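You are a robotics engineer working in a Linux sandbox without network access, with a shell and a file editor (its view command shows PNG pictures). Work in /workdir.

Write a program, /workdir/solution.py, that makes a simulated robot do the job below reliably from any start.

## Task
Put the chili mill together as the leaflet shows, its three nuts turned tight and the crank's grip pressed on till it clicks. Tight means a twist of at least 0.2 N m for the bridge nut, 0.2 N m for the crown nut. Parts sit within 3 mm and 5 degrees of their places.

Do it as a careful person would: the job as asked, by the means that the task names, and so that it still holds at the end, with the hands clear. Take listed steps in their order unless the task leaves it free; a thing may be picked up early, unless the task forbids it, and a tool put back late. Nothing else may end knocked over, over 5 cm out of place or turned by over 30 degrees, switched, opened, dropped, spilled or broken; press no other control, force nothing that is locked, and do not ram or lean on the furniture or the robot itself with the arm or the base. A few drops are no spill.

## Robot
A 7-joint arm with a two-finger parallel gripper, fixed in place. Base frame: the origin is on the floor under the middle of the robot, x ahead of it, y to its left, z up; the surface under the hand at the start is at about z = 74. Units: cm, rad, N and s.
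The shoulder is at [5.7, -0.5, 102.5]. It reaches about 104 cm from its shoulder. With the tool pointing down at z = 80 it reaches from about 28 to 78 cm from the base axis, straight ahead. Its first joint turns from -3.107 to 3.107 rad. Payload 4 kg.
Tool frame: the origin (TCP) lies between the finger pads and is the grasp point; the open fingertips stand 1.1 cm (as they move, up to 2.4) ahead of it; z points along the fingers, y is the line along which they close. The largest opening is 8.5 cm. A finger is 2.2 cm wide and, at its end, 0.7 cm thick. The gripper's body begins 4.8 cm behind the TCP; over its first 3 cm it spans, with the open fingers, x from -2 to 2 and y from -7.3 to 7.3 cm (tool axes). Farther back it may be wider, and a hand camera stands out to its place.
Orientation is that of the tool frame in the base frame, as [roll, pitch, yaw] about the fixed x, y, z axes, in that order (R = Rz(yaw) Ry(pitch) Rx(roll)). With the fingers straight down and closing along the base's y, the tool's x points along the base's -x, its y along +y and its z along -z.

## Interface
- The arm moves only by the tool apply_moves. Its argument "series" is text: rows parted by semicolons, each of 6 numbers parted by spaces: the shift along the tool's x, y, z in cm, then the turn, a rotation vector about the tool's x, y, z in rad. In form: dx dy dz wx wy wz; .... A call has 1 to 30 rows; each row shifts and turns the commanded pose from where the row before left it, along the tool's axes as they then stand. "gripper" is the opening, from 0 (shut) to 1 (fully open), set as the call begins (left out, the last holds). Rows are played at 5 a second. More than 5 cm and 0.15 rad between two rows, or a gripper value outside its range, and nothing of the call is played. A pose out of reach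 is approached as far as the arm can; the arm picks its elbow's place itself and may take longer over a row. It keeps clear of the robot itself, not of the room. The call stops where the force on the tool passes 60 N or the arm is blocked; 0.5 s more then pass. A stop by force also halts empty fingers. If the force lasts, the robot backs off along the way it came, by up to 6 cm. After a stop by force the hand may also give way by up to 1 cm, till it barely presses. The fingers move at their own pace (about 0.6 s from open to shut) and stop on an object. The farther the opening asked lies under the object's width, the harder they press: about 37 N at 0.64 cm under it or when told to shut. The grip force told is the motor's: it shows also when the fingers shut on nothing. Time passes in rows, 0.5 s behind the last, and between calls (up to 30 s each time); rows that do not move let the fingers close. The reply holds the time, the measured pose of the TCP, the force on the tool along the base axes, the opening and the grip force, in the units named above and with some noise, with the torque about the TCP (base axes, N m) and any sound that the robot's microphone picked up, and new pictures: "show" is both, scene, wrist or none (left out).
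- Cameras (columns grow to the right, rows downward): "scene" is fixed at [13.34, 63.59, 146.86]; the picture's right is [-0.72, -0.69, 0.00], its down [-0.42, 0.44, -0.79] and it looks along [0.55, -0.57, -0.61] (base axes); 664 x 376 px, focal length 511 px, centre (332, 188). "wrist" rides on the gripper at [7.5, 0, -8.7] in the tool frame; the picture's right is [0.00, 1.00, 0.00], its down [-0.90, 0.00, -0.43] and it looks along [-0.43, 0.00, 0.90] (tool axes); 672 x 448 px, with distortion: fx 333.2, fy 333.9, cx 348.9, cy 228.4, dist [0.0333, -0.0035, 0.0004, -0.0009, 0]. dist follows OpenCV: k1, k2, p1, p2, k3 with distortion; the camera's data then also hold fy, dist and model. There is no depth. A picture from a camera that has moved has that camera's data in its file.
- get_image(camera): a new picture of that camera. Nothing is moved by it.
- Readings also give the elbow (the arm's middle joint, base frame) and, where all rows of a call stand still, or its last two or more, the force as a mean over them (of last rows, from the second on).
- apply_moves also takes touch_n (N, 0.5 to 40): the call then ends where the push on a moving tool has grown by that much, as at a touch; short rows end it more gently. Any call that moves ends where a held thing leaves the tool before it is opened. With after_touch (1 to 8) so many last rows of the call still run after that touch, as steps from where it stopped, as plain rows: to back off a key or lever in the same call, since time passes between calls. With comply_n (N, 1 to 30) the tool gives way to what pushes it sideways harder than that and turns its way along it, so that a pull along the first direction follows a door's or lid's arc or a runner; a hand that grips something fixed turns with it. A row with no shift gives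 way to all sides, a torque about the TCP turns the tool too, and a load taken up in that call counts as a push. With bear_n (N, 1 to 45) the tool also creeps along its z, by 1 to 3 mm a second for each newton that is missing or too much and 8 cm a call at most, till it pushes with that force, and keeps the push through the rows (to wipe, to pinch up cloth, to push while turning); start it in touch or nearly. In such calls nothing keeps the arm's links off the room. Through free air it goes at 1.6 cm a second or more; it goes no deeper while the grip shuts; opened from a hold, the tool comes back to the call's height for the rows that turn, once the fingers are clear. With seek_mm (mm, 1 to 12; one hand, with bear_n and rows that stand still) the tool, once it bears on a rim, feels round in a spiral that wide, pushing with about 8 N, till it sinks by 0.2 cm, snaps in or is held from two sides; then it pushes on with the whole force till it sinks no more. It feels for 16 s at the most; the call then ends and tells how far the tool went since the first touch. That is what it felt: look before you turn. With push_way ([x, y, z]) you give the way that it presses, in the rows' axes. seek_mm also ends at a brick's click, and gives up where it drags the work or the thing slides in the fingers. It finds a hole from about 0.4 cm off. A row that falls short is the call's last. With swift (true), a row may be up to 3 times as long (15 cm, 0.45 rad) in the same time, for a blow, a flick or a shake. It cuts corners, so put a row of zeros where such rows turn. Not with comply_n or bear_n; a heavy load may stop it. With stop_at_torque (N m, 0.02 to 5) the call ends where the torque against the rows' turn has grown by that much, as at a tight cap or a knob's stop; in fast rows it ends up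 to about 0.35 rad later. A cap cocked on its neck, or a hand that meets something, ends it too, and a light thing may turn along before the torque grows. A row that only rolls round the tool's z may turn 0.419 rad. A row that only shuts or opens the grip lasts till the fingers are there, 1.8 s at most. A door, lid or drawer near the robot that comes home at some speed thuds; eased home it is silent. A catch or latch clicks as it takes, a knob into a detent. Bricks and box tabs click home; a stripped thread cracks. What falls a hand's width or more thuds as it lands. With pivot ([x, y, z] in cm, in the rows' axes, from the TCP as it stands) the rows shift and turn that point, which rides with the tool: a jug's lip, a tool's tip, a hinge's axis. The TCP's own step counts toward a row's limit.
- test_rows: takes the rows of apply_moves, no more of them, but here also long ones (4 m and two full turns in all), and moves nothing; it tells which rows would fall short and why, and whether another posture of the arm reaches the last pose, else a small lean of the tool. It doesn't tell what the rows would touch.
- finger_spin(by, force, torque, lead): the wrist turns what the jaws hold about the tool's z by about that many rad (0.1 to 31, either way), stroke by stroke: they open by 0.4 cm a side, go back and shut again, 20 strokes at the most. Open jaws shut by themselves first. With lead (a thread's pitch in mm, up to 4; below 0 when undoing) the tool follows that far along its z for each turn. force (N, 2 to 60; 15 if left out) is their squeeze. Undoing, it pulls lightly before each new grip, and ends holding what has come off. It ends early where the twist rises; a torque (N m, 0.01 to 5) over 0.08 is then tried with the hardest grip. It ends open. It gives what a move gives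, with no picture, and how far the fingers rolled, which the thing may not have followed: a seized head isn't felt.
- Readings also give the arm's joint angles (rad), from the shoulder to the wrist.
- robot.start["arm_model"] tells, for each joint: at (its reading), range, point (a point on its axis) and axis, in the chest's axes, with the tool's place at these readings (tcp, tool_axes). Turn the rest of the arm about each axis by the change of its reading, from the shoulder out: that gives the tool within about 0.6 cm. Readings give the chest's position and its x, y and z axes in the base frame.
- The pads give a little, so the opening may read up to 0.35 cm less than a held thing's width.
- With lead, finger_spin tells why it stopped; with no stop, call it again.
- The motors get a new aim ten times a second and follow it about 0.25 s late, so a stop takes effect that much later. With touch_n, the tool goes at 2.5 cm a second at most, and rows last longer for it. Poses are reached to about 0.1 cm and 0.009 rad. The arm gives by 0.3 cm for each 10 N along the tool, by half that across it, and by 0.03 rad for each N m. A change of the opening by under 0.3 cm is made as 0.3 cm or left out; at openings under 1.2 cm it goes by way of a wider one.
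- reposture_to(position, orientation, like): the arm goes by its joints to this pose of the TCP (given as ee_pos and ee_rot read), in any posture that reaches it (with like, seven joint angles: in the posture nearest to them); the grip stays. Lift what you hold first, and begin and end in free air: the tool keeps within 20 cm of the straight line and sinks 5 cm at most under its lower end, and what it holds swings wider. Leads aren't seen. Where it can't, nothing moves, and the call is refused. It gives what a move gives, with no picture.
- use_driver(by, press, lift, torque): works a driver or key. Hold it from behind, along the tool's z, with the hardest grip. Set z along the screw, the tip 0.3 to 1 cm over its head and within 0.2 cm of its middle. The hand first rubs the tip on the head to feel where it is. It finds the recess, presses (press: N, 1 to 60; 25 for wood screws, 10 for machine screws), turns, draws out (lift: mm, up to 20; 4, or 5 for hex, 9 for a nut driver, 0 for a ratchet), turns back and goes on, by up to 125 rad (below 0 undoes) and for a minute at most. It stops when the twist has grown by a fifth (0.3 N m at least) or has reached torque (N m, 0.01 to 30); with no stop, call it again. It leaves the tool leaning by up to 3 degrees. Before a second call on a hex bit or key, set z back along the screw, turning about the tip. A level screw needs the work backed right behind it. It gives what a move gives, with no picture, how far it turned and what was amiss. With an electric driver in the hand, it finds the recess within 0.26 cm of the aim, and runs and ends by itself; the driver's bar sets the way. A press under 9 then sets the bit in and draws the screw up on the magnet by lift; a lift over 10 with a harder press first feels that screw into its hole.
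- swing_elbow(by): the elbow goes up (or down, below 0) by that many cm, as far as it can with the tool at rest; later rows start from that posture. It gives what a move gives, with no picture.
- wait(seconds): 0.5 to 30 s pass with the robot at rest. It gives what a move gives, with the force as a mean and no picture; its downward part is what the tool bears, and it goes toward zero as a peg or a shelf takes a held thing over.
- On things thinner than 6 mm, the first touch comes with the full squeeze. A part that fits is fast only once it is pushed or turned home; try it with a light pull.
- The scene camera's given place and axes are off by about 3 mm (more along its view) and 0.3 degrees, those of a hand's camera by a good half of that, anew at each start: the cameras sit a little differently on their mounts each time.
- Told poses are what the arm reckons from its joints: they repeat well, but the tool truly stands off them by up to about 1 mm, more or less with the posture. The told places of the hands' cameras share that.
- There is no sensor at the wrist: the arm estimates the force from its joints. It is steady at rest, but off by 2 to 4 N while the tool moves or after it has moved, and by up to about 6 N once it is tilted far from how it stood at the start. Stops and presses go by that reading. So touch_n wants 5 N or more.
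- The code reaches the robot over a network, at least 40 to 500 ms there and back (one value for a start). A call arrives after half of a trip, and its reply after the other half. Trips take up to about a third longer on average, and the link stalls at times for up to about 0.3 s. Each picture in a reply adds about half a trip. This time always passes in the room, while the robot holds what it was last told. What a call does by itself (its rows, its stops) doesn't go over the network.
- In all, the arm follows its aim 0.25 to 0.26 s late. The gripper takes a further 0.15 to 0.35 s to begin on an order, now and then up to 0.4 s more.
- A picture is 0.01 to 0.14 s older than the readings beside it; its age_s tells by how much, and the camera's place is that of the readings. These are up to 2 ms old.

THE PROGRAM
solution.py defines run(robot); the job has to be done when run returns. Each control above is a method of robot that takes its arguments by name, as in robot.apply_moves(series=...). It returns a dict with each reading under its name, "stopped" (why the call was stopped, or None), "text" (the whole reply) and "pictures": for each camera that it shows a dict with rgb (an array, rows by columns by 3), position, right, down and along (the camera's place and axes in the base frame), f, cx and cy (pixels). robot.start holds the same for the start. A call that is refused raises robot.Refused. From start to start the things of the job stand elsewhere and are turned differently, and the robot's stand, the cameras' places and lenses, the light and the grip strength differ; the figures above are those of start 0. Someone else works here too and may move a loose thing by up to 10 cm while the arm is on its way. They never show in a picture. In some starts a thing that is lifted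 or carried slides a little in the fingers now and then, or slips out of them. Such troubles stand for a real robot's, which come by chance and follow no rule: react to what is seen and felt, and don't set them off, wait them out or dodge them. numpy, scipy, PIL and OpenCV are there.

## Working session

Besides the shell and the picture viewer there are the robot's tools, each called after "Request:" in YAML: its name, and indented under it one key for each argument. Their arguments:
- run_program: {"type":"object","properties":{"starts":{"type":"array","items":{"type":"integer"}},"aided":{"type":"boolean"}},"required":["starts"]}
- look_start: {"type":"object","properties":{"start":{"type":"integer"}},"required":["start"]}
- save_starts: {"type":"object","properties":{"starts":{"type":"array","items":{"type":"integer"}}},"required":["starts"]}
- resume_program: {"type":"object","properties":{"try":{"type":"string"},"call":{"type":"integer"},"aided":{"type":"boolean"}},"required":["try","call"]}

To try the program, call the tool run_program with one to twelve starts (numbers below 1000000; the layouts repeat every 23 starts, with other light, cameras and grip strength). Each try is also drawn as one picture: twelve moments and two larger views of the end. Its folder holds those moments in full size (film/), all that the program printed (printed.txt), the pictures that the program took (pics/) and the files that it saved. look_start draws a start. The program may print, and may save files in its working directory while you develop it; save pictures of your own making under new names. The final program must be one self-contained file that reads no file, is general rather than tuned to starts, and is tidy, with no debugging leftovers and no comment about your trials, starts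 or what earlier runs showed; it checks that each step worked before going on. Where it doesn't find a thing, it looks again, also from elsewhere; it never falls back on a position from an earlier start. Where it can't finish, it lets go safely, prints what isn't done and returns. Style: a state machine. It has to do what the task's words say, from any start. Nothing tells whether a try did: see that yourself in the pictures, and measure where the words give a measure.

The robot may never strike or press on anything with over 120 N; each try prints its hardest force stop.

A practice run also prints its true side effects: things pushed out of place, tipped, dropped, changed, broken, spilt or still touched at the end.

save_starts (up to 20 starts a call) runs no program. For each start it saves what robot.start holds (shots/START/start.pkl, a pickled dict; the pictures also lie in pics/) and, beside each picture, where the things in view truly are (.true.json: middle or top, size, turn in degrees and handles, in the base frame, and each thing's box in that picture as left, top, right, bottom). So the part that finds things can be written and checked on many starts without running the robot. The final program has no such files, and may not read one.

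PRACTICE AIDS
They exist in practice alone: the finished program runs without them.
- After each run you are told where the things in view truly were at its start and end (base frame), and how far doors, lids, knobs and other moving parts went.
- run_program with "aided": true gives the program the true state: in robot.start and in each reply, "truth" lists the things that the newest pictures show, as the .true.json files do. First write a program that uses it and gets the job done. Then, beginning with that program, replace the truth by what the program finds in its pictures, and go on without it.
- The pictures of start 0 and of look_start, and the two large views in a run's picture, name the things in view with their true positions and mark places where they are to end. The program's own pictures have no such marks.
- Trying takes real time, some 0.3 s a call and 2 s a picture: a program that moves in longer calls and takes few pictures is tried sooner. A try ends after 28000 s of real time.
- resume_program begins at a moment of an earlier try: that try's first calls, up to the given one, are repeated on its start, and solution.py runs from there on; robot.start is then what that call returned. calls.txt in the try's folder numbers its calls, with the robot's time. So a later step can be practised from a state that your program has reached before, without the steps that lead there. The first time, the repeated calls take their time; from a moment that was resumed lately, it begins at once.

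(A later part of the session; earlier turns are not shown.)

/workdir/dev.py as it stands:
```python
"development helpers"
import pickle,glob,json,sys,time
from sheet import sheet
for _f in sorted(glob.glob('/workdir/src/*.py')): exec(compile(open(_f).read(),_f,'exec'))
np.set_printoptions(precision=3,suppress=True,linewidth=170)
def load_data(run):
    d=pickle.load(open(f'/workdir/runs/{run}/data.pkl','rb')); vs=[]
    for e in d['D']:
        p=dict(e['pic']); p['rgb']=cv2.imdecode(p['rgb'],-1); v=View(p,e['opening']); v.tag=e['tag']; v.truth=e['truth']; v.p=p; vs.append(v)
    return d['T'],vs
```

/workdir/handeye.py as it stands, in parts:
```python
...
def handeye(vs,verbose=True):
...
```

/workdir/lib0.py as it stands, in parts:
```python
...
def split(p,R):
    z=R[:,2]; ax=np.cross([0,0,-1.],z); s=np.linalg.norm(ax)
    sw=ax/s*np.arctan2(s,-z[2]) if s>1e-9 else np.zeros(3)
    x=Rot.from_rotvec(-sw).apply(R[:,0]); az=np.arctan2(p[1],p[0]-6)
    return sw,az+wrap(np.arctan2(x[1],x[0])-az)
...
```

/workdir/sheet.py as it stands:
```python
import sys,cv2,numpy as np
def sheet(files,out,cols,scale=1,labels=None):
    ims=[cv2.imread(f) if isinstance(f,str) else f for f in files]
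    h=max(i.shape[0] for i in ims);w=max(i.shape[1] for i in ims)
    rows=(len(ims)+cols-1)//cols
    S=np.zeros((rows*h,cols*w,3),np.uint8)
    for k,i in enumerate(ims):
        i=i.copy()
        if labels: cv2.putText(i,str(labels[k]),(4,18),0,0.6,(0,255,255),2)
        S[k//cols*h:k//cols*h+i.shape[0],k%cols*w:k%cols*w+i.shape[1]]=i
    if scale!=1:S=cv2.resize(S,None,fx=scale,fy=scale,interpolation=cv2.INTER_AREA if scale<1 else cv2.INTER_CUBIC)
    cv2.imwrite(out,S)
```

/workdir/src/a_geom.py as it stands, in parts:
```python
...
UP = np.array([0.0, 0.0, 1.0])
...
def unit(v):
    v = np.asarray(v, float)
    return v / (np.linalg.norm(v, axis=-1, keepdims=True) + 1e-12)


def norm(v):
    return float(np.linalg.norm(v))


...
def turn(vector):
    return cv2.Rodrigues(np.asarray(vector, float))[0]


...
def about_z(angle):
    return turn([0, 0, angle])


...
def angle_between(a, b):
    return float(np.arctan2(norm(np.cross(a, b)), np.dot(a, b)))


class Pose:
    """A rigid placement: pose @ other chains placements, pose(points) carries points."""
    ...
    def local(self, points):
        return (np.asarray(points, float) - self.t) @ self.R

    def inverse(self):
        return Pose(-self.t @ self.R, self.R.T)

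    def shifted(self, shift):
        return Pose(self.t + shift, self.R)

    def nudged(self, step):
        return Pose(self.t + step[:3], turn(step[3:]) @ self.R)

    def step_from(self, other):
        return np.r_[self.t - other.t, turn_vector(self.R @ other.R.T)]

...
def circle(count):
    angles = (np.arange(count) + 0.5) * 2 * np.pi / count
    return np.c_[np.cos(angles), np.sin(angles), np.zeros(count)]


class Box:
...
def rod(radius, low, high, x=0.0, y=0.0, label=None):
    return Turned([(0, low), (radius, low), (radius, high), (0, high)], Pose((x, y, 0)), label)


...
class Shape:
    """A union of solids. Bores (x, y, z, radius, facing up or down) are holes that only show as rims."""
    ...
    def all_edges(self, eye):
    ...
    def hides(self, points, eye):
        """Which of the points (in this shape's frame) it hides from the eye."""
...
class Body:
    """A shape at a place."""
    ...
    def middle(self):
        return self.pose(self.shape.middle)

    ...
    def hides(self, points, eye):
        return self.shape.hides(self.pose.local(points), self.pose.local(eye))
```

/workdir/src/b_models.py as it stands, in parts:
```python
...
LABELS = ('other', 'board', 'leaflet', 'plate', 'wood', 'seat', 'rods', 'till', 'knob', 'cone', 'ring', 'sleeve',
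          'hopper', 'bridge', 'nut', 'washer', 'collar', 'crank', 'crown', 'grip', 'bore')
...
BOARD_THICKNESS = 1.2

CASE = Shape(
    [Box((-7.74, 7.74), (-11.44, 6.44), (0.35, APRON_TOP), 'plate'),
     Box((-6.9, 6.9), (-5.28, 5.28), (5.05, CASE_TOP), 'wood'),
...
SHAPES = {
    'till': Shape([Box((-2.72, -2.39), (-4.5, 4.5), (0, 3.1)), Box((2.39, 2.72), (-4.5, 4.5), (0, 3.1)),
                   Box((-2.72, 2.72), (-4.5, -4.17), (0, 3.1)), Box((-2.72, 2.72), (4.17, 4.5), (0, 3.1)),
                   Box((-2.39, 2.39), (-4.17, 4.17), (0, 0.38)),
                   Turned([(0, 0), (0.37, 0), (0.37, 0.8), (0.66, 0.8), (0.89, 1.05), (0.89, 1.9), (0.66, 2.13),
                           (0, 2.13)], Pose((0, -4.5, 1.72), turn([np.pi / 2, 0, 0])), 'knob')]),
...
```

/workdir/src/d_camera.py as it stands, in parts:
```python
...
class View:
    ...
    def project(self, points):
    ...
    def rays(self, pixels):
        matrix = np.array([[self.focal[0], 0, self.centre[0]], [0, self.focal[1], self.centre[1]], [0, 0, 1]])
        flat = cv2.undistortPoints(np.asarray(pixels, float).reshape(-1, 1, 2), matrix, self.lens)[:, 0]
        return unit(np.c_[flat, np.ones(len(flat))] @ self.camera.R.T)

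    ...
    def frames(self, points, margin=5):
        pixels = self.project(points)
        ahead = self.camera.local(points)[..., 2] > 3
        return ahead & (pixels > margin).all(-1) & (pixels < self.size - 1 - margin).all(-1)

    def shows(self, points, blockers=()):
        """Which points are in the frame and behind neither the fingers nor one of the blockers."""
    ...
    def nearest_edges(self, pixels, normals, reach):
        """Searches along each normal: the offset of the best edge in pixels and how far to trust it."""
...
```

View /workdir/v/s.png

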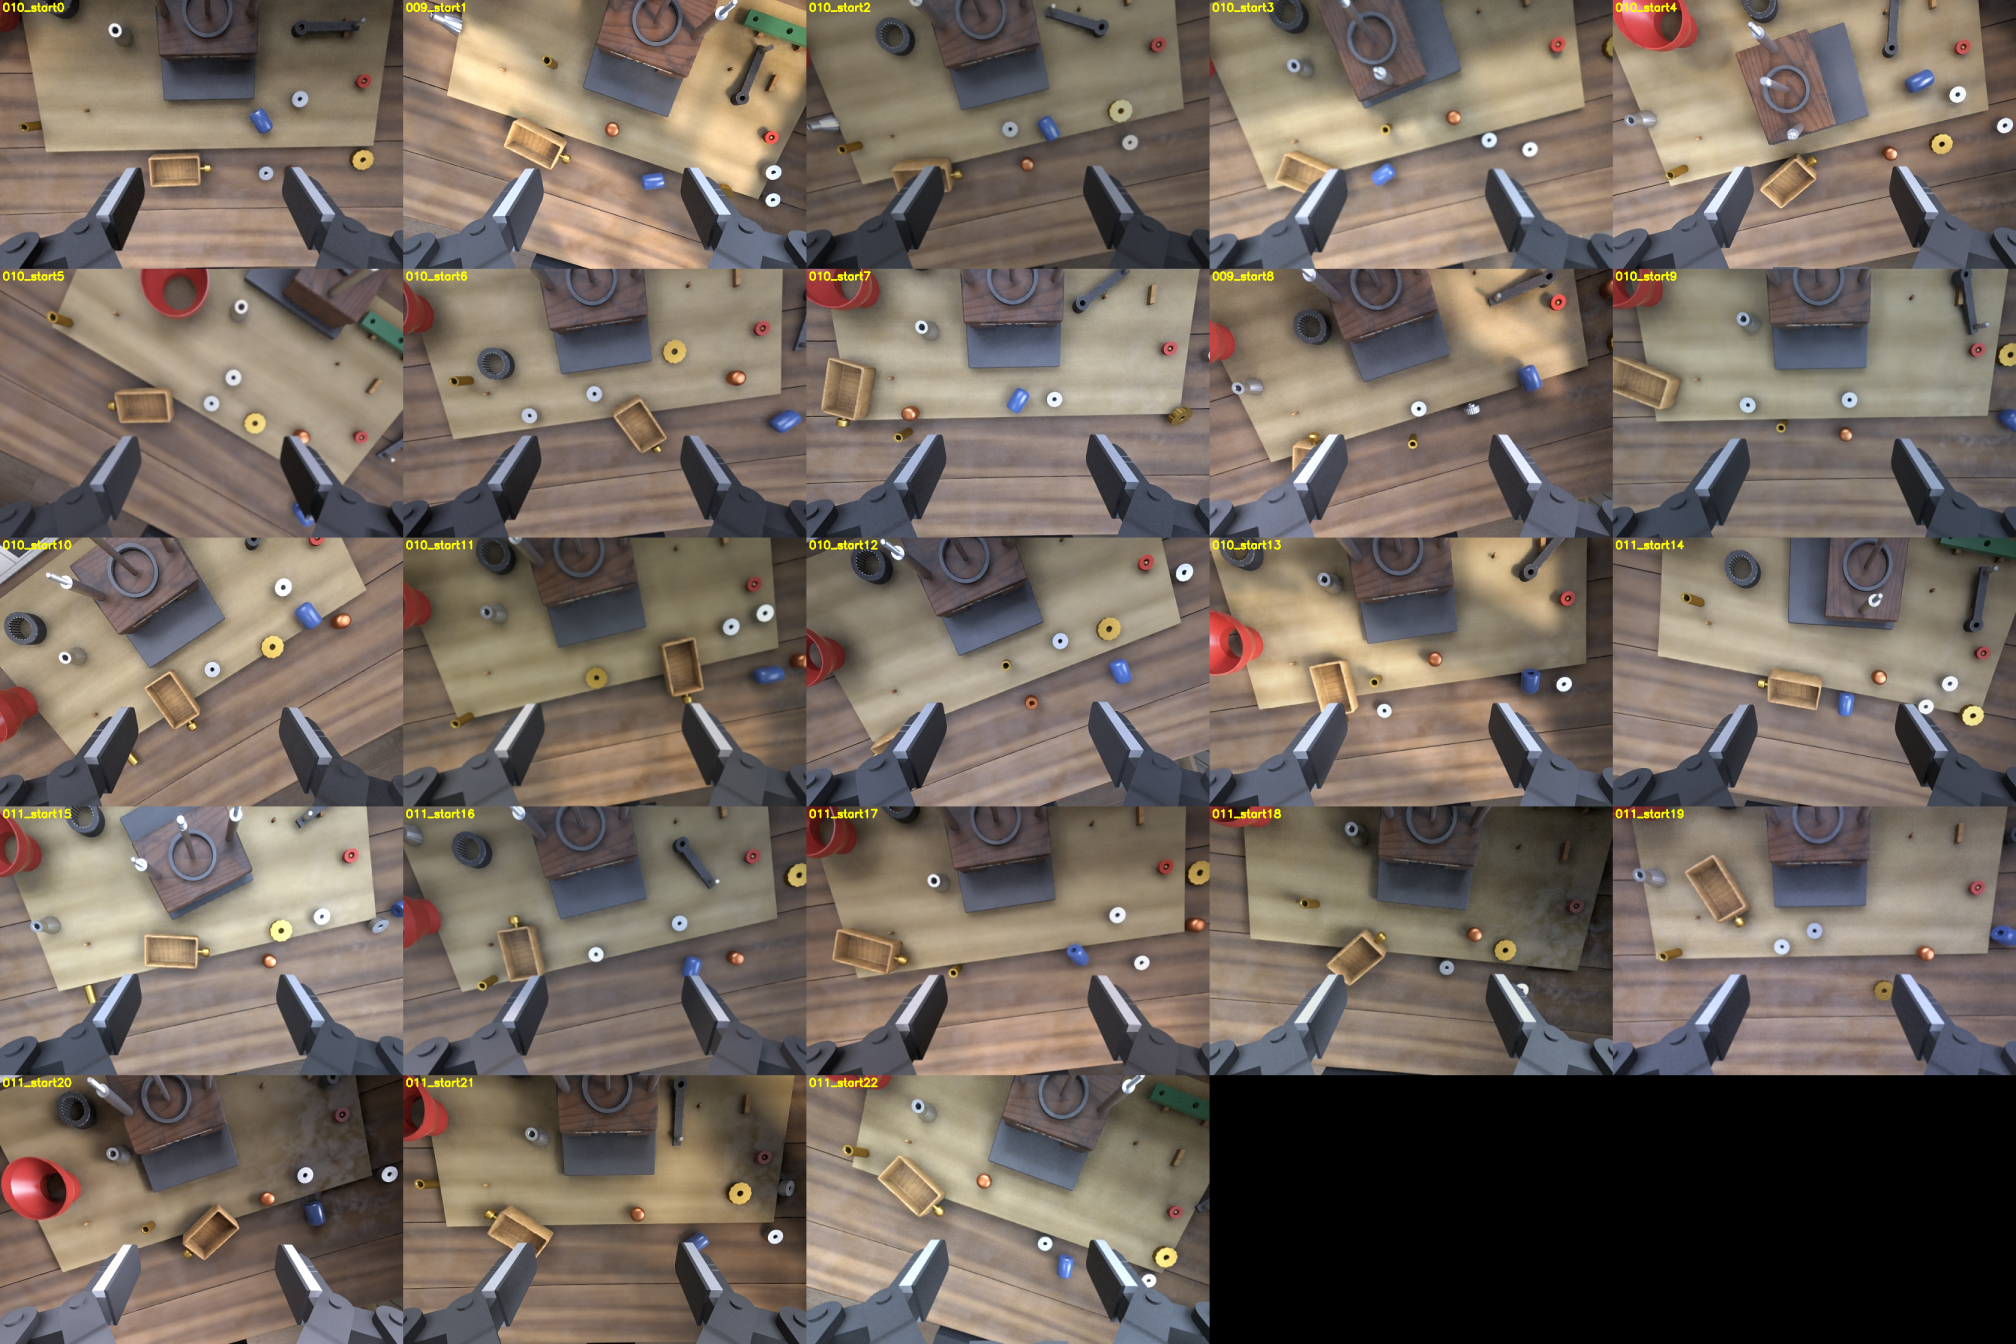

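```bash
cd /workdir; cat > src/e_fit.py <<'EOF'


# ---------------------------------------------------------------- fitting shapes to the edges in pictures

def seen_edges(view, body, blockers=()):
    """The edge points of a body that the view shows, with their pixels and the edges' normals in the picture."""
    eye = body.pose.local(view.eye)
    points, tangents, shown = body.shape.all_edges(eye)
    shown &= view.frames(body.pose(points))
    shown[shown] = ~body.shape.hides(points[shown], eye)
    shown[shown] = view.shows(body.pose(points[shown]), blockers)
    points, tangents = body.pose(points[shown]), tangents[shown] @ body.pose.R.T
    pixels = view.project(points)
    return points, pixels, unit(view.project(points + 0.01 * tangents) - pixels)[:, ::-1] * (1, -1)


def match_edges(bodies, pivot, views, blockers, reach):
    """For each seen edge point: its pixel offset, the trust in it, and how it follows a nudge about the pivot."""
    found = [(np.zeros(0), np.zeros(0), np.zeros((0, 6)))]
    for view, body in itertools.product(views, bodies):
        around = [other for other in bodies if other is not body] + list(blockers)
        points, pixels, normals = seen_edges(view, body, around)
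        if len(points):
            slopes = np.stack([((view.project(points + 0.01 * e) - pixels) * normals).sum(1) / 0.01
                               for e in np.eye(3)], 1)
            found.append((*view.nearest_edges(pixels, normals, reach), np.c_[slopes, np.cross(points - pivot, slopes)]))
    return map(np.concatenate, zip(*found))


def fit_edges(bodies, pose, views, spread, blockers=(), reaches=(6, 4, 2.5, 2), axes=None):
    """Moves the bodies (given in the frame of pose) as one till their edges lie on those of the pictures.

    spread is how far the pose may be off: three shifts and three turns along the axes (those of the base if None).
    Returns the pose and the share of the seen edges that the pictures bear out.
    """
    frame = np.kron(np.eye(2), np.eye(3) if axes is None else axes)
    stiffness = frame @ np.diag(1 / np.maximum(spread, 1e-5) ** 2) @ frame.T
    first, share = pose, 0.0
    for reach in reaches:
        placed = [Body(body.shape, pose @ body.pose) for body in bodies]
        offsets, trust, slopes = match_edges(placed, pose.t, views, blockers, reach)
        step, drift = np.zeros(6), pose.step_from(first)
        for width in np.geomspace(0.6, 0.25, 5) * reach:
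            weights = 0.5 * trust / (1 + ((offsets - slopes @ step) / width) ** 2) ** 2
            step = np.linalg.solve(slopes.T @ (slopes * weights[:, None]) + stiffness,
                                   slopes.T @ (weights * offsets) - stiffness @ drift)
        pose = pose.nudged(step)
        share = float((trust * np.exp(-((offsets - slopes @ step) / 0.9) ** 2)).sum() / (len(trust) + 5))
    return pose, share
EOF
cat >> dev.py <<'EOF'
import os
RUNS=sorted([os.path.basename(os.path.dirname(f)) for f in glob.glob('/workdir/runs/0[01]*/data.pkl') if int(f.split('/')[3][:3])<=11],key=lambda r:int(r.split('start')[1]))
def overlay(v,bodies,s=2,crop=None,blockers=(),col=(0,255,0)):
    px=[seen_edges(v,b,[o for o in bodies if o is not b]+list(blockers))[1] for b in bodies]; uv=np.concatenate(px)
    lo=np.zeros(2,int); hi=v.size.copy()
    if crop and len(uv):
        lo=np.maximum(uv.min(0)-12,0).astype(int); hi=np.minimum(uv.max(0)+12,v.size).astype(int); s=crop/max(hi-lo)
    elif crop: s=crop/max(hi)
    im=cv2.resize(v.rgb[lo[1]:hi[1],lo[0]:hi[0],::-1],None,fx=s,fy=s,interpolation=cv2.INTER_CUBIC)
    for p in (uv-lo+0.5)*s-0.5: cv2.circle(im,tuple((p*16).astype(int)),14,col,-1,cv2.LINE_AA,4)
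    return im
EOF
cat > he_all.py <<'EOF'
from dev import *
from handeye import handeye
out={}
for r in RUNS:
    T,vs=load_data(r); w=[v for v in vs if v.tag!='scene']
    print(r,end=' '); out[r]=handeye(w)
pickle.dump(out,open('he_all.pkl','wb'))
EOF
time python he_all.py
```

```text
010_start0 1137 t [-0.265 -0.011 -0.113] r mrad [-1.298  2.67   4.306] med 1.01 0.58
009_start1 1615 t [ 0.027  0.007 -0.109] r mrad [2.803 1.358 7.278] med 0.99 0.42
010_start2 1139 t [0.172 0.11  0.041] r mrad [ 0.634 -1.828 -0.041] med 0.87 0.53
010_start3 1084 t [ 0.173 -0.135 -0.05 ] r mrad [-1.982 -0.86  -0.56 ] med 0.91 0.58
010_start4 1404 t [ 0.056  0.003 -0.252] r mrad [-1.606  1.218  0.969] med 0.66 0.41
010_start5 965 t [-0.088 -0.     0.029] r mrad [-2.723  0.373  2.203] med 0.96 0.48
010_start6 1017 t [0.127 0.025 0.06 ] r mrad [-0.906 -0.187 -0.22 ] med 0.77 0.52
010_start7 1156 t [-0.016  0.143  0.091] r mrad [-0.738  1.875  2.175] med 0.97 0.52
009_start8 1335 t [0.023 0.112 0.216] r mrad [-2.699  1.023  0.116] med 1.15 0.49
010_start9 920 t [ 0.067 -0.131  0.196] r mrad [-1.918  2.478 -1.503] med 1.34 0.5
010_start10 1136 t [ 0.076 -0.103  0.183] r mrad [-1.312 -1.799 -0.232] med 0.73 0.61
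010_start11 987 t [-0.043  0.102 -0.16 ] r mrad [-1.016  2.394  1.602] med 0.6 0.38
010_start12 1018 t [-0.025  0.136  0.313] r mrad [-4.347 -2.602  5.457] med 1.53 0.37
010_start13 1282 t [0.023 0.22  0.179] r mrad [3.182 2.126 0.697] med 0.94 0.4
011_start14 1147 t [-0.208  0.076 -0.056] r mrad [ 1.16  -0.812  5.198] med 1.67 0.52
011_start15 1726 t [ 0.035 -0.076 -0.36 ] r mrad [-1.149  0.667 -1.423] med 0.85 0.43
011_start16 1209 t [-0.142 -0.13  -0.48 ] r mrad [ 1.466  2.103 -0.636] med 1.28 0.41
011_start17 667 t [-0.087  0.007  0.1  ] r mrad [ 0.081 -1.215 -3.324] med 1.14 0.64
011_start18 798 t [ 0.081 -0.065 -0.032] r mrad [-2.888  4.424  1.984] med 1.5 0.6
011_start19 890 t [0.141 0.037 0.276] r mrad [-0.787 -2.04   1.879] med 1.01 0.67
011_start20 1092 t [ 0.055 -0.155 -0.403] r mrad [ 2.036  2.363 -0.757] med 1.26 0.39
011_start21 987 t [ 0.388 -0.06  -0.008] r mrad [-5.189 -0.139  1.995] med 1.74 0.52
011_start22 779 t [-0.064  0.129 -0.068] r mrad [ 0.032 -1.378 -1.47 ] med 0.96 0.62
real	0m44.248s
user	1m1.254s
sys	0m4.438s
```

```bash
cd /workdir; cat >> dev.py <<'EOF'
HE=pickle.load(open('/workdir/he_all.pkl','rb')) if os.path.exists('/workdir/he_all.pkl') else {}
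def load_cal(run):
    T,vs=load_data(run); x=HE[run]
    for v in vs:
        if v.tag!='scene': v.camera=v.told@Pose(x[:3],turn(x[3:]))
    return T,vs
def tpose(t,local=(0,0,0)):
    return Pose(t['centre'],about_z(np.radians(t['yaw'])))@Pose(-np.array(local,float))
EOF
cat > t1.py <<'EOF'
from dev import *
BOARD=Shape([Box((-30,30),(-16,16),(0,1.2),'board'),
 Box((16.9,17.5),(9.9,13.1),(1.2,2.2)),Box((23.5,24.1),(9.9,13.1),(1.2,2.2)),
 rod(0.65,1.2,2.0,26,-4.5),rod(0.22,2.0,2.4,26,-4.5),rod(0.22,1.2,2.2,14.95,4),Box((21.7,22.3),(2.8,5.2),(1.2,2.2)),rod(0.22,1.2,2.2,-22,-7)])
ims=[]
for c in ((14.95,4,1.5),(22,4,1.5),(17.2,11.5,1.5),(23.8,11.5,1.5),(26,-4.5,1.5),(-22,-7,1.5)):
  L=[]
  for r in RUNS[:12]:
    T,vs=load_cal(r); B=Body(BOARD,tpose(T['mill board'],(0,0,1.2))); p=B.pose(c)
    for v in vs:
        if v.tag!='scene' and v.shows(p[None])[0] and v.frames(p,50): L.append((v.camera.local(p)[2]+10*abs(unit(p-v.eye)[2]),v,B,p))
  L.sort(key=lambda a:a[0])
  for d,v,B,p in L[:6]:
    u=v.project(p); h=333*2.5/v.camera.local(p)[2]; s=160/h
    M=np.array([[s,0,160-s*u[0]],[0,s,160-s*u[1]]]); im=cv2.warpAffine(v.rgb[...,::-1],M,(320,320),flags=cv2.INTER_CUBIC)
    for q in seen_edges(v,B)[1]*s+M[:,2]: cv2.circle(im,tuple((q*16).astype(int)),14,(0,255,0),-1,cv2.LINE_AA,4)
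    ims.append(im)
sheet(ims,'v/s.png',6,0.9)
EOF
python t1.py
```

```text
(no output)
```

View /workdir/v/s.png

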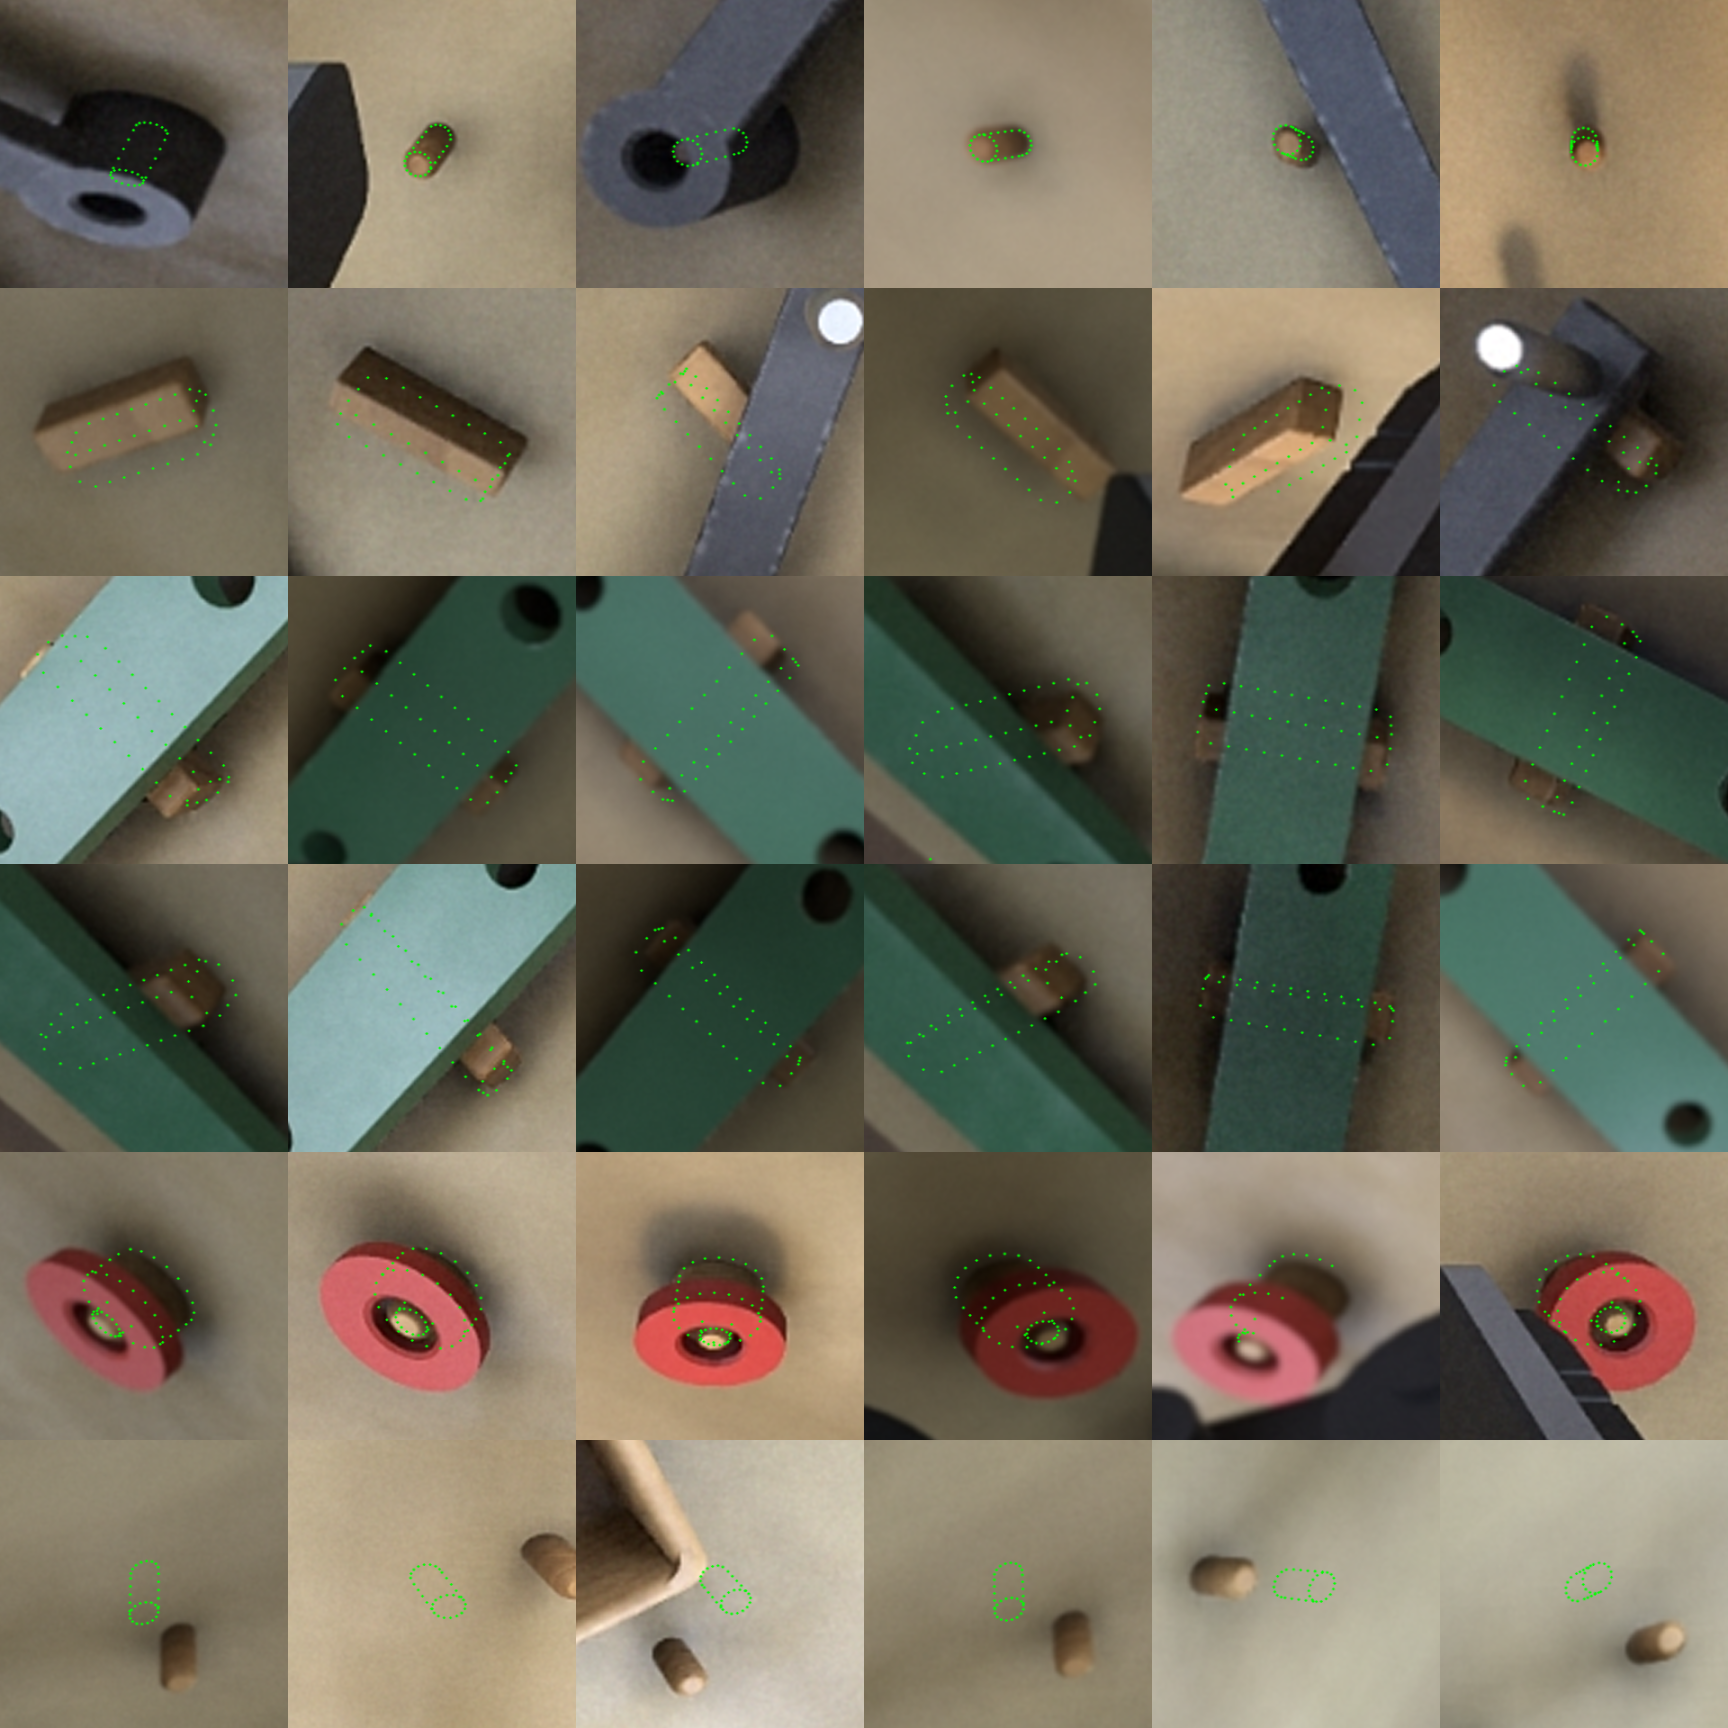

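```bash
cd /workdir; cat > t1.py <<'EOF'
from dev import *
parts={'blk1':Box((16.7,17.3),(9.9,13.1),(1.2,2.2)),'blk2':Box((23.7,24.3),(9.9,13.1),(1.2,2.2)),'cpeg':rod(0.25,1.2,2.2,14.95,4),'cblk':Box((21.4,22.0),(2.7,5.3),(1.2,2.25)),'speg':rod(0.27,1.2,2.2,-21,-8)}
allv=[]
for r in RUNS:
    T,vs=load_cal(r); B=tpose(T['mill board'],(0,0,1.2))
    for v in vs:
        if v.tag!='scene':
            v.camera=B.inverse()@v.camera; v.tool=B.inverse()@v.tool; allv.append(v)
br=Body(SHAPES['bridge'],Pose((20.5,11.5,2.2)))
ims=[]
for k,s in parts.items():
    sh=Shape([s]); best=None
    L=[v for v in allv if v.shows(sh.middle[None])[0] and v.frames(sh.middle,50)]; L.sort(key=lambda v:norm(v.eye-sh.middle)); L=L[:25]
    for dx,dy in ([(0,0)] if k!='speg' else itertools.product((-2,-1.5,-1,-.5,0,.5,1,1.5,2),(-.5,0,.5,1.5,2,2.5))):
        p,sc=fit_edges([Body(sh,Pose())],Pose((dx,dy,0)),L[:25 if k!='speg' else 10],[.5,.5,.01,0,0,0],[br])
        if best is None or sc>best[1]: best=p,sc
    print(k,best[0](sh.middle),best[1])
    ims+=[overlay(v,[Body(sh,best[0])],crop=240,blockers=[br]) for v in L[:6]]
sheet(ims,'v/s.png',6)
ims=[]
for r in RUNS[:20:2]:
    T,vs=load_cal(r); P=tpose(T['leaflet'],(0,0,13.25)); B=Body(Shape([Box((-21,21),(-9.65,9.65),(0,26.5))]),P)
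    L=sorted(vs,key=lambda v:-len(seen_edges(v,B)[0])*(v.tag!='scene'))
    ims.append(overlay(L[0],[B],1))
sheet(ims[:6],'v/s2.png',3)
EOF
python t1.py
```

```text
blk1 [17.009 11.514  1.7  ] 0.31743832893259233
blk2 [23.959 11.522  1.7  ] 0.2911454120897418
cpeg [14.973  3.996  1.701] 0.3818177274517865
cblk [21.825  4.006  1.724] 0.1440591145855444
speg [-21.548  -8.483   1.701] 0.39588181314068377
```

View /workdir/v/s2.png

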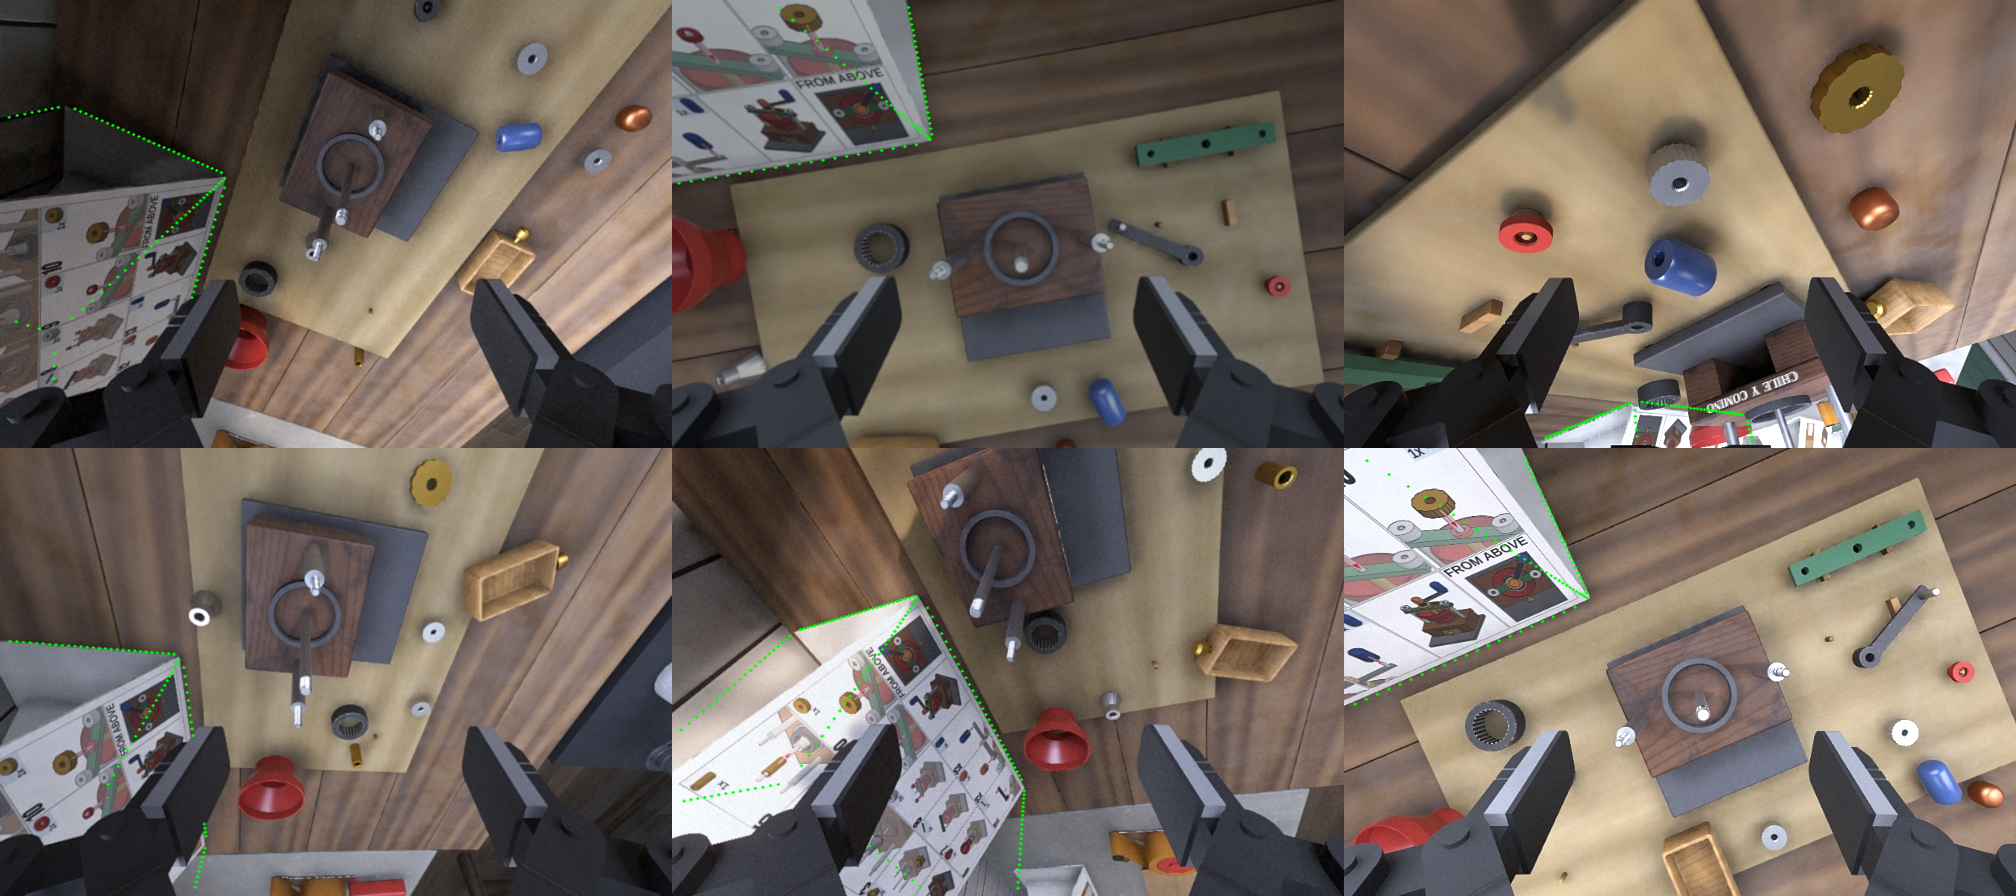

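```bash
cd /workdir; python - <<'EOF'
s=open('src/b_models.py').read()
s=s.replace('''CASE = Shape(
''','''BOARD = Shape(
    [Box((-30, 30), (-16, 16), (0, BOARD_THICKNESS), 'board'), rod(0.65, BOARD_THICKNESS, 2.0, 26, -4.5, 'board'),
     Box((21.6, 22.4), (2.7, 5.3), (BOARD_THICKNESS, 2.3), 'board')]
    + [Box((x - 0.3, x + 0.3), (9.9, 13.1), (BOARD_THICKNESS, 2.2), 'board') for x in (17, 24)]
    + [rod(0.27, BOARD_THICKNESS, 2.2, x, y, 'board') for x, y in ((15, 4), (-21.5, -8.5))])

LEAFLET = Shape([Box((-21, 21), (-0.15, 0.15), (0, 28.2), 'leaflet', Pose((0, 9.55 * s, 0), turn([0.345 * s, 0, 0])))
                 for s in (-1, 1)])

CASE = Shape(
''')
open('src/b_models.py','w').write(s)
EOF
cat > render.py <<'EOF'
"analytic ray casting of the shapes, for training labels"
from dev import *
LI={k:i for i,k in enumerate(LABELS)}; IGN=255
def hit_box(s,o,d,grow=0.0):
    o=s.at.local(o); d=(d@s.at.R).astype(np.float32); d[np.abs(d)<1e-7]=1e-7
    a=((s.low-grow-o).astype(np.float32))/d; b=((s.high+grow-o).astype(np.float32))/d
    n=np.minimum(a,b).max(1); f=np.maximum(a,b).min(1)
    return np.where((n<f)&(n>0),n,np.inf),None
def hit_turned(s,o,d,grow=0.0):
    o=s.at.local(o); d=d@s.at.R; T=np.full(len(d),np.inf); bore=np.zeros(len(d),bool)
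    for (r0,z0),(r1,z1) in zip(s.outline,s.ends):
        if r0==0 and r1==0: continue
        if z0==z1:
            t=(z0-o[2])/np.where(np.abs(d[:,2])<1e-9,1e-9,d[:,2]); r=np.hypot(o[0]+t*d[:,0],o[1]+t*d[:,1]); lo=min(r0,r1); small=0<lo<0.5
            ok=(r<=max(r0,r1))&((r>=lo)|small)&(t>0)&(t<T); T[ok]=t[ok]; bore[ok]=(r<lo)[ok]
        else:
            k=(r1-r0)/(z1-z0); c=r0+k*(o[2]-z0)
            A=d[:,0]**2+d[:,1]**2-(k*d[:,2])**2; B=o[0]*d[:,0]+o[1]*d[:,1]-c*k*d[:,2]; C=o[0]**2+o[1]**2-c*c
            D=B*B-A*C; q=np.sqrt(np.maximum(D,0)); A=np.where(np.abs(A)<1e-9,1e-9,A)
            for t in ((-B-q)/A,(-B+q)/A):
                z=o[2]+t*d[:,2]; ok=(D>0)&(z>=min(z0,z1))&(z<=max(z0,z1))&(t>0)&(t<T); T[ok]=t[ok]; bore[ok]=False
    return T,bore
def all_rays(v):
    w,h=v.size; g=np.stack(np.meshgrid(np.arange(w),np.arange(h)),-1).reshape(-1,2); return v.rays(g)
def cast(v,rays,items,grow=0.0):
    "items: (name, body). returns label image and depth"
    w,h=v.size; Z=np.full(w*h,np.inf); L=np.zeros(w*h,np.uint8)
    for name,b in items:
        o=b.pose.local(v.eye)
        for s in b.shape.solids:
            c=s.corners.mean(0); rad=np.linalg.norm(s.corners-c,axis=1).max()+0.1+2*grow; off=b.pose(c)-v.eye; dist=norm(off)
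            idx=np.flatnonzero(rays@off>np.sqrt(max(dist**2-rad**2,0))) if dist>rad else np.arange(len(rays))
            if not len(idx): continue
            d=rays[idx]@b.pose.R; t,bore=(hit_box if isinstance(s,Box) else hit_turned)(s,o,d,grow)
            lab=np.full(len(idx),LI[s.label or name],np.uint8)
            if bore is not None: lab[bore]=LI['bore']
            fin=np.isfinite(t)
            for x,y,z,r,up in b.shape.bores:
                p=o+d*np.where(fin,t,0)[:,None]; lab[fin&(np.abs(p[:,2]-z)<0.01)&(np.hypot(p[:,0]-x,p[:,1]-y)<r)]=LI['bore']
            k=t<Z[idx]; Z[idx[k]]=t[k]; L[idx[k]]=lab[k]
    return L.reshape(h,w),Z.reshape(h,w)
PAL=np.array([[0,0,0],[120,120,60],[255,255,255],[90,90,140],[120,60,20],[0,200,200],[200,200,255],[255,160,60],[255,255,0],[160,255,160],[130,0,200],[200,150,0],[255,0,0],[0,160,0],[255,150,255],[255,0,130],[150,255,0],[0,90,255],[255,100,0],[0,0,255],[0,255,255]]+[[128,128,128]]*235,np.uint8)
def show(rgb,L,a=0.35):
    im=(rgb*(1-a)+PAL[L]*a).astype(np.uint8); e=np.zeros(L.shape,bool); e[1:]|=L[1:]!=L[:-1]; e[:,1:]|=L[:,1:]!=L[:,:-1]; im[e]=PAL[L][e]; return im[...,::-1].copy()
EOF
cat > poses.py <<'EOF'
"true poses per picture, from the truth lists and edge fits"
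from render import *
NAMES={'mill case':'case','spice till':'till','cone burr':'cone','ring burr':'ring','spacer sleeve':'sleeve','mill hopper':'hopper','mill bridge':'bridge','thrust washer':'washer','setting collar':'collar','mill crank':'crank','bridge nut':'nut','crown nut':'crown','crank grip':'grip','mill board':'board','leaflet':'leaflet'}
ALL=dict(SHAPES,case=CASE,board=BOARD,leaflet=LEAFLET)
MID={k:s.middle for k,s in ALL.items()}; MID.update(case=(0,-2.5,9.15),board=(0,0,1.2),leaflet=(0,0,13.25))
def tracks(vs):
    "per picture: key -> truth entry"
    last={}; per=[]
    for v in vs:
        cur={}; nuts=[t for t in v.truth if t['name']=='bridge nut']
        for t in v.truth:
            if t['name']!='bridge nut' and t['name'] in NAMES: cur[NAMES[t['name']]]=t
        d=lambda t,k: norm(np.array(t['centre'])-last[k]['centre']) if k in last else 3.0
        if nuts:
            best=min(itertools.permutations(['nutA','nutB'],len(nuts)),key=lambda ks:sum(d(t,k) for t,k in zip(nuts,ks)))
            cur.update(zip(best,nuts))
        last.update(cur); per.append(cur)
    out=[]
    for i in range(len(vs)):
        o={}
        for k in last:
            j=min([j for j in range(len(vs)) if k in per[j]],key=lambda j:abs(j-i)+0.1*(j>i)); o[k]=per[j][k]
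        out.append(o)
    return out
def kind(k): return 'nut' if k.startswith('nut') else k
def solve(run):
    T,vs=load_cal(run); tr=tracks(vs); P=[{} for v in vs]; log=[]
    for k in tr[0]:
        sh=ALL[kind(k)]; mid=np.array(MID[kind(k)],float); groups=[]
        for i,t in enumerate(tr):
            for g in groups:
                a=tr[g[0]][k]
                if norm(np.array(a['centre'])-t[k]['centre'])<1.5 and abs(a['tilt']-t[k]['tilt'])<4: g.append(i); break
            else: groups.append([i])
        for g in groups:
            t=tr[g[0]][k]; R=about_z(np.radians(t['yaw'])); c=np.array(t['centre'],float)
            use=[i for i in g if vs[i].tag!='scene' and vs[i].shows(c[None])[0]]; use.sort(key=lambda i:norm(vs[i].eye-c)); use=use[:5]
            if k in('leaflet','board'): pose=Pose(c,R)
            else:
                V=[]
                for i in use:
                    import copy; v=copy.copy(vs[i]); v.tones=vs[i].tones; sft=c-tr[i][k]['centre']; v.camera=v.camera.shifted(sft); v.tool=v.tool.shifted(sft); V.append(v)
                B=[Body(sh,Pose(-mid))]; tilt=np.radians(t['tilt']); best=None
                if t['tilt']==0 or t['tilt']==180:
                    best=fit_edges(B,Pose(c,R@turn([tilt,0,0])),V,[.03,.03,.03,0,0,.01],reaches=(3,2))
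                else:
                    cands=[]
                    for a in np.radians(np.arange(0,360,15 if t['tilt']>15 else 45)):
                        cands.append(fit_edges(B,Pose(c,turn(tilt*about_z(a)[:,0])@R),V[:3],[.02,.02,.02,.02,.02,.1],reaches=(4,)))
                    cands.sort(key=lambda c:-c[1])
                    best=max([fit_edges(B,p,V,[.03,.03,.03,.03,.03,.1],reaches=(4,3,2)) for p,_ in cands[:4]],key=lambda c:c[1])
                pose=best[0]
                if t['tilt'] or best[1]<0.3: log.append(f"{k}:t{t['tilt']}/{np.degrees(angle_between(pose.axis,UP)):.0f} s{best[1]:.2f} n{len(V)}")
            for i in g: P[i][k]=pose.shifted(np.array(tr[i][k]['centre'])-c)@Pose(-mid)
    print(run,'; '.join(log),flush=True)
    return [{k:(p.t,p.R) for k,p in d.items()} for d in P]
if __name__=='__main__':
    for r in RUNS[int(sys.argv[1])::2]: pickle.dump(solve(r),open(f'runs/{r}/poses.pkl','wb'))
EOF
export OPENBLAS_NUM_THREADS=1; time (python poses.py 0 > v/p0.txt 2>&1 & python poses.py 1 > v/p1.txt 2>&1; wait); cat v/p0.txt v/p1.txt
```

```text
010_start0 grip:t90/90 s0.65 n5
010_start2 till:t17/17 s0.44 n5; cone:t25/26 s0.36 n5; hopper:t12/12 s0.52 n5; crank:t7/7 s0.58 n5; grip:t90/90 s0.55 n5
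010_start4 till:t8/8 s0.65 n5; crank:t7/7 s0.65 n5; grip:t90/91 s0.74 n5
010_start6 till:t10/10 s0.58 n5; crank:t7/7 s0.53 n5; grip:t90/91 s0.67 n5
009_start8 till:t9/9 s0.54 n5; crank:t7/7 s0.56 n5; grip:t90/89 s0.68 n5; nutB:t90/90 s0.55 n5
010_start10 sleeve:t90/90 s0.69 n5; hopper:t16/16 s0.61 n5; grip:t90/90 s0.65 n5
010_start12 till:t15/15 s0.59 n5; crank:t16/16 s0.62 n5; crown:t180/180 s0.61 n5; grip:t90/90 s0.77 n5
011_start14 till:t21/21 s0.45 n5; grip:t90/90 s0.72 n5
011_start16 hopper:t18/18 s0.56 n5; crank:t7/8 s0.56 n5; grip:t90/89 s0.68 n5
011_start18 till:t11/12 s0.57 n5; crank:t7/7 s0.60 n5; grip:t90/89 s0.67 n5
011_start20 till:t14/14 s0.54 n5; crank:t14/15 s0.60 n5; grip:t90/91 s0.73 n5
011_start22 crank:t1/1 s0.60 n5; grip:t90/91 s0.72 n5
009_start1 till:t11/11 s0.57 n5; cone:t32/31 s0.51 n5; collar:t26/26 s0.60 n5; crank:t7/8 s0.64 n5; grip:t90/90 s0.57 n5
010_start3 crank:t5/4 s0.40 n5; grip:t90/90 s0.63 n5
010_start5 case:t2/2 s0.45 n5; till:t9/9 s0.51 n5; crank:t7/7 s0.49 n5; grip:t90/89 s0.60 n5
010_start7 collar:t32/32 s0.61 n5; crank:t7/7 s0.60 n5; grip:t90/89 s0.71 n5
010_start9 crank:t17/17 s0.56 n5; grip:t90/90 s0.68 n5
010_start11 crank:t16/16 s0.40 n5; grip:t90/90 s0.64 n5
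010_start13 grip:t115/115 s0.66 n5
011_start15 sleeve:t90/91 s0.63 n5; grip:t90/90 s0.76 n5; nutB:t28/28 s0.53 n5
011_start17 crank:t7/7 s0.54 n5; grip:t120/121 s0.63 n5
011_start19 crank:t7/7 s0.49 n5; grip:t110/111 s0.69 n5
011_start21 till:t12/11 s0.58 n5; crank:t7/8 s0.51 n5; grip:t90/90 s0.68 n5; nutB:t26/26 s0.63 n5
real	0m24.504s
user	0m45.687s
sys	0m0.507s
```

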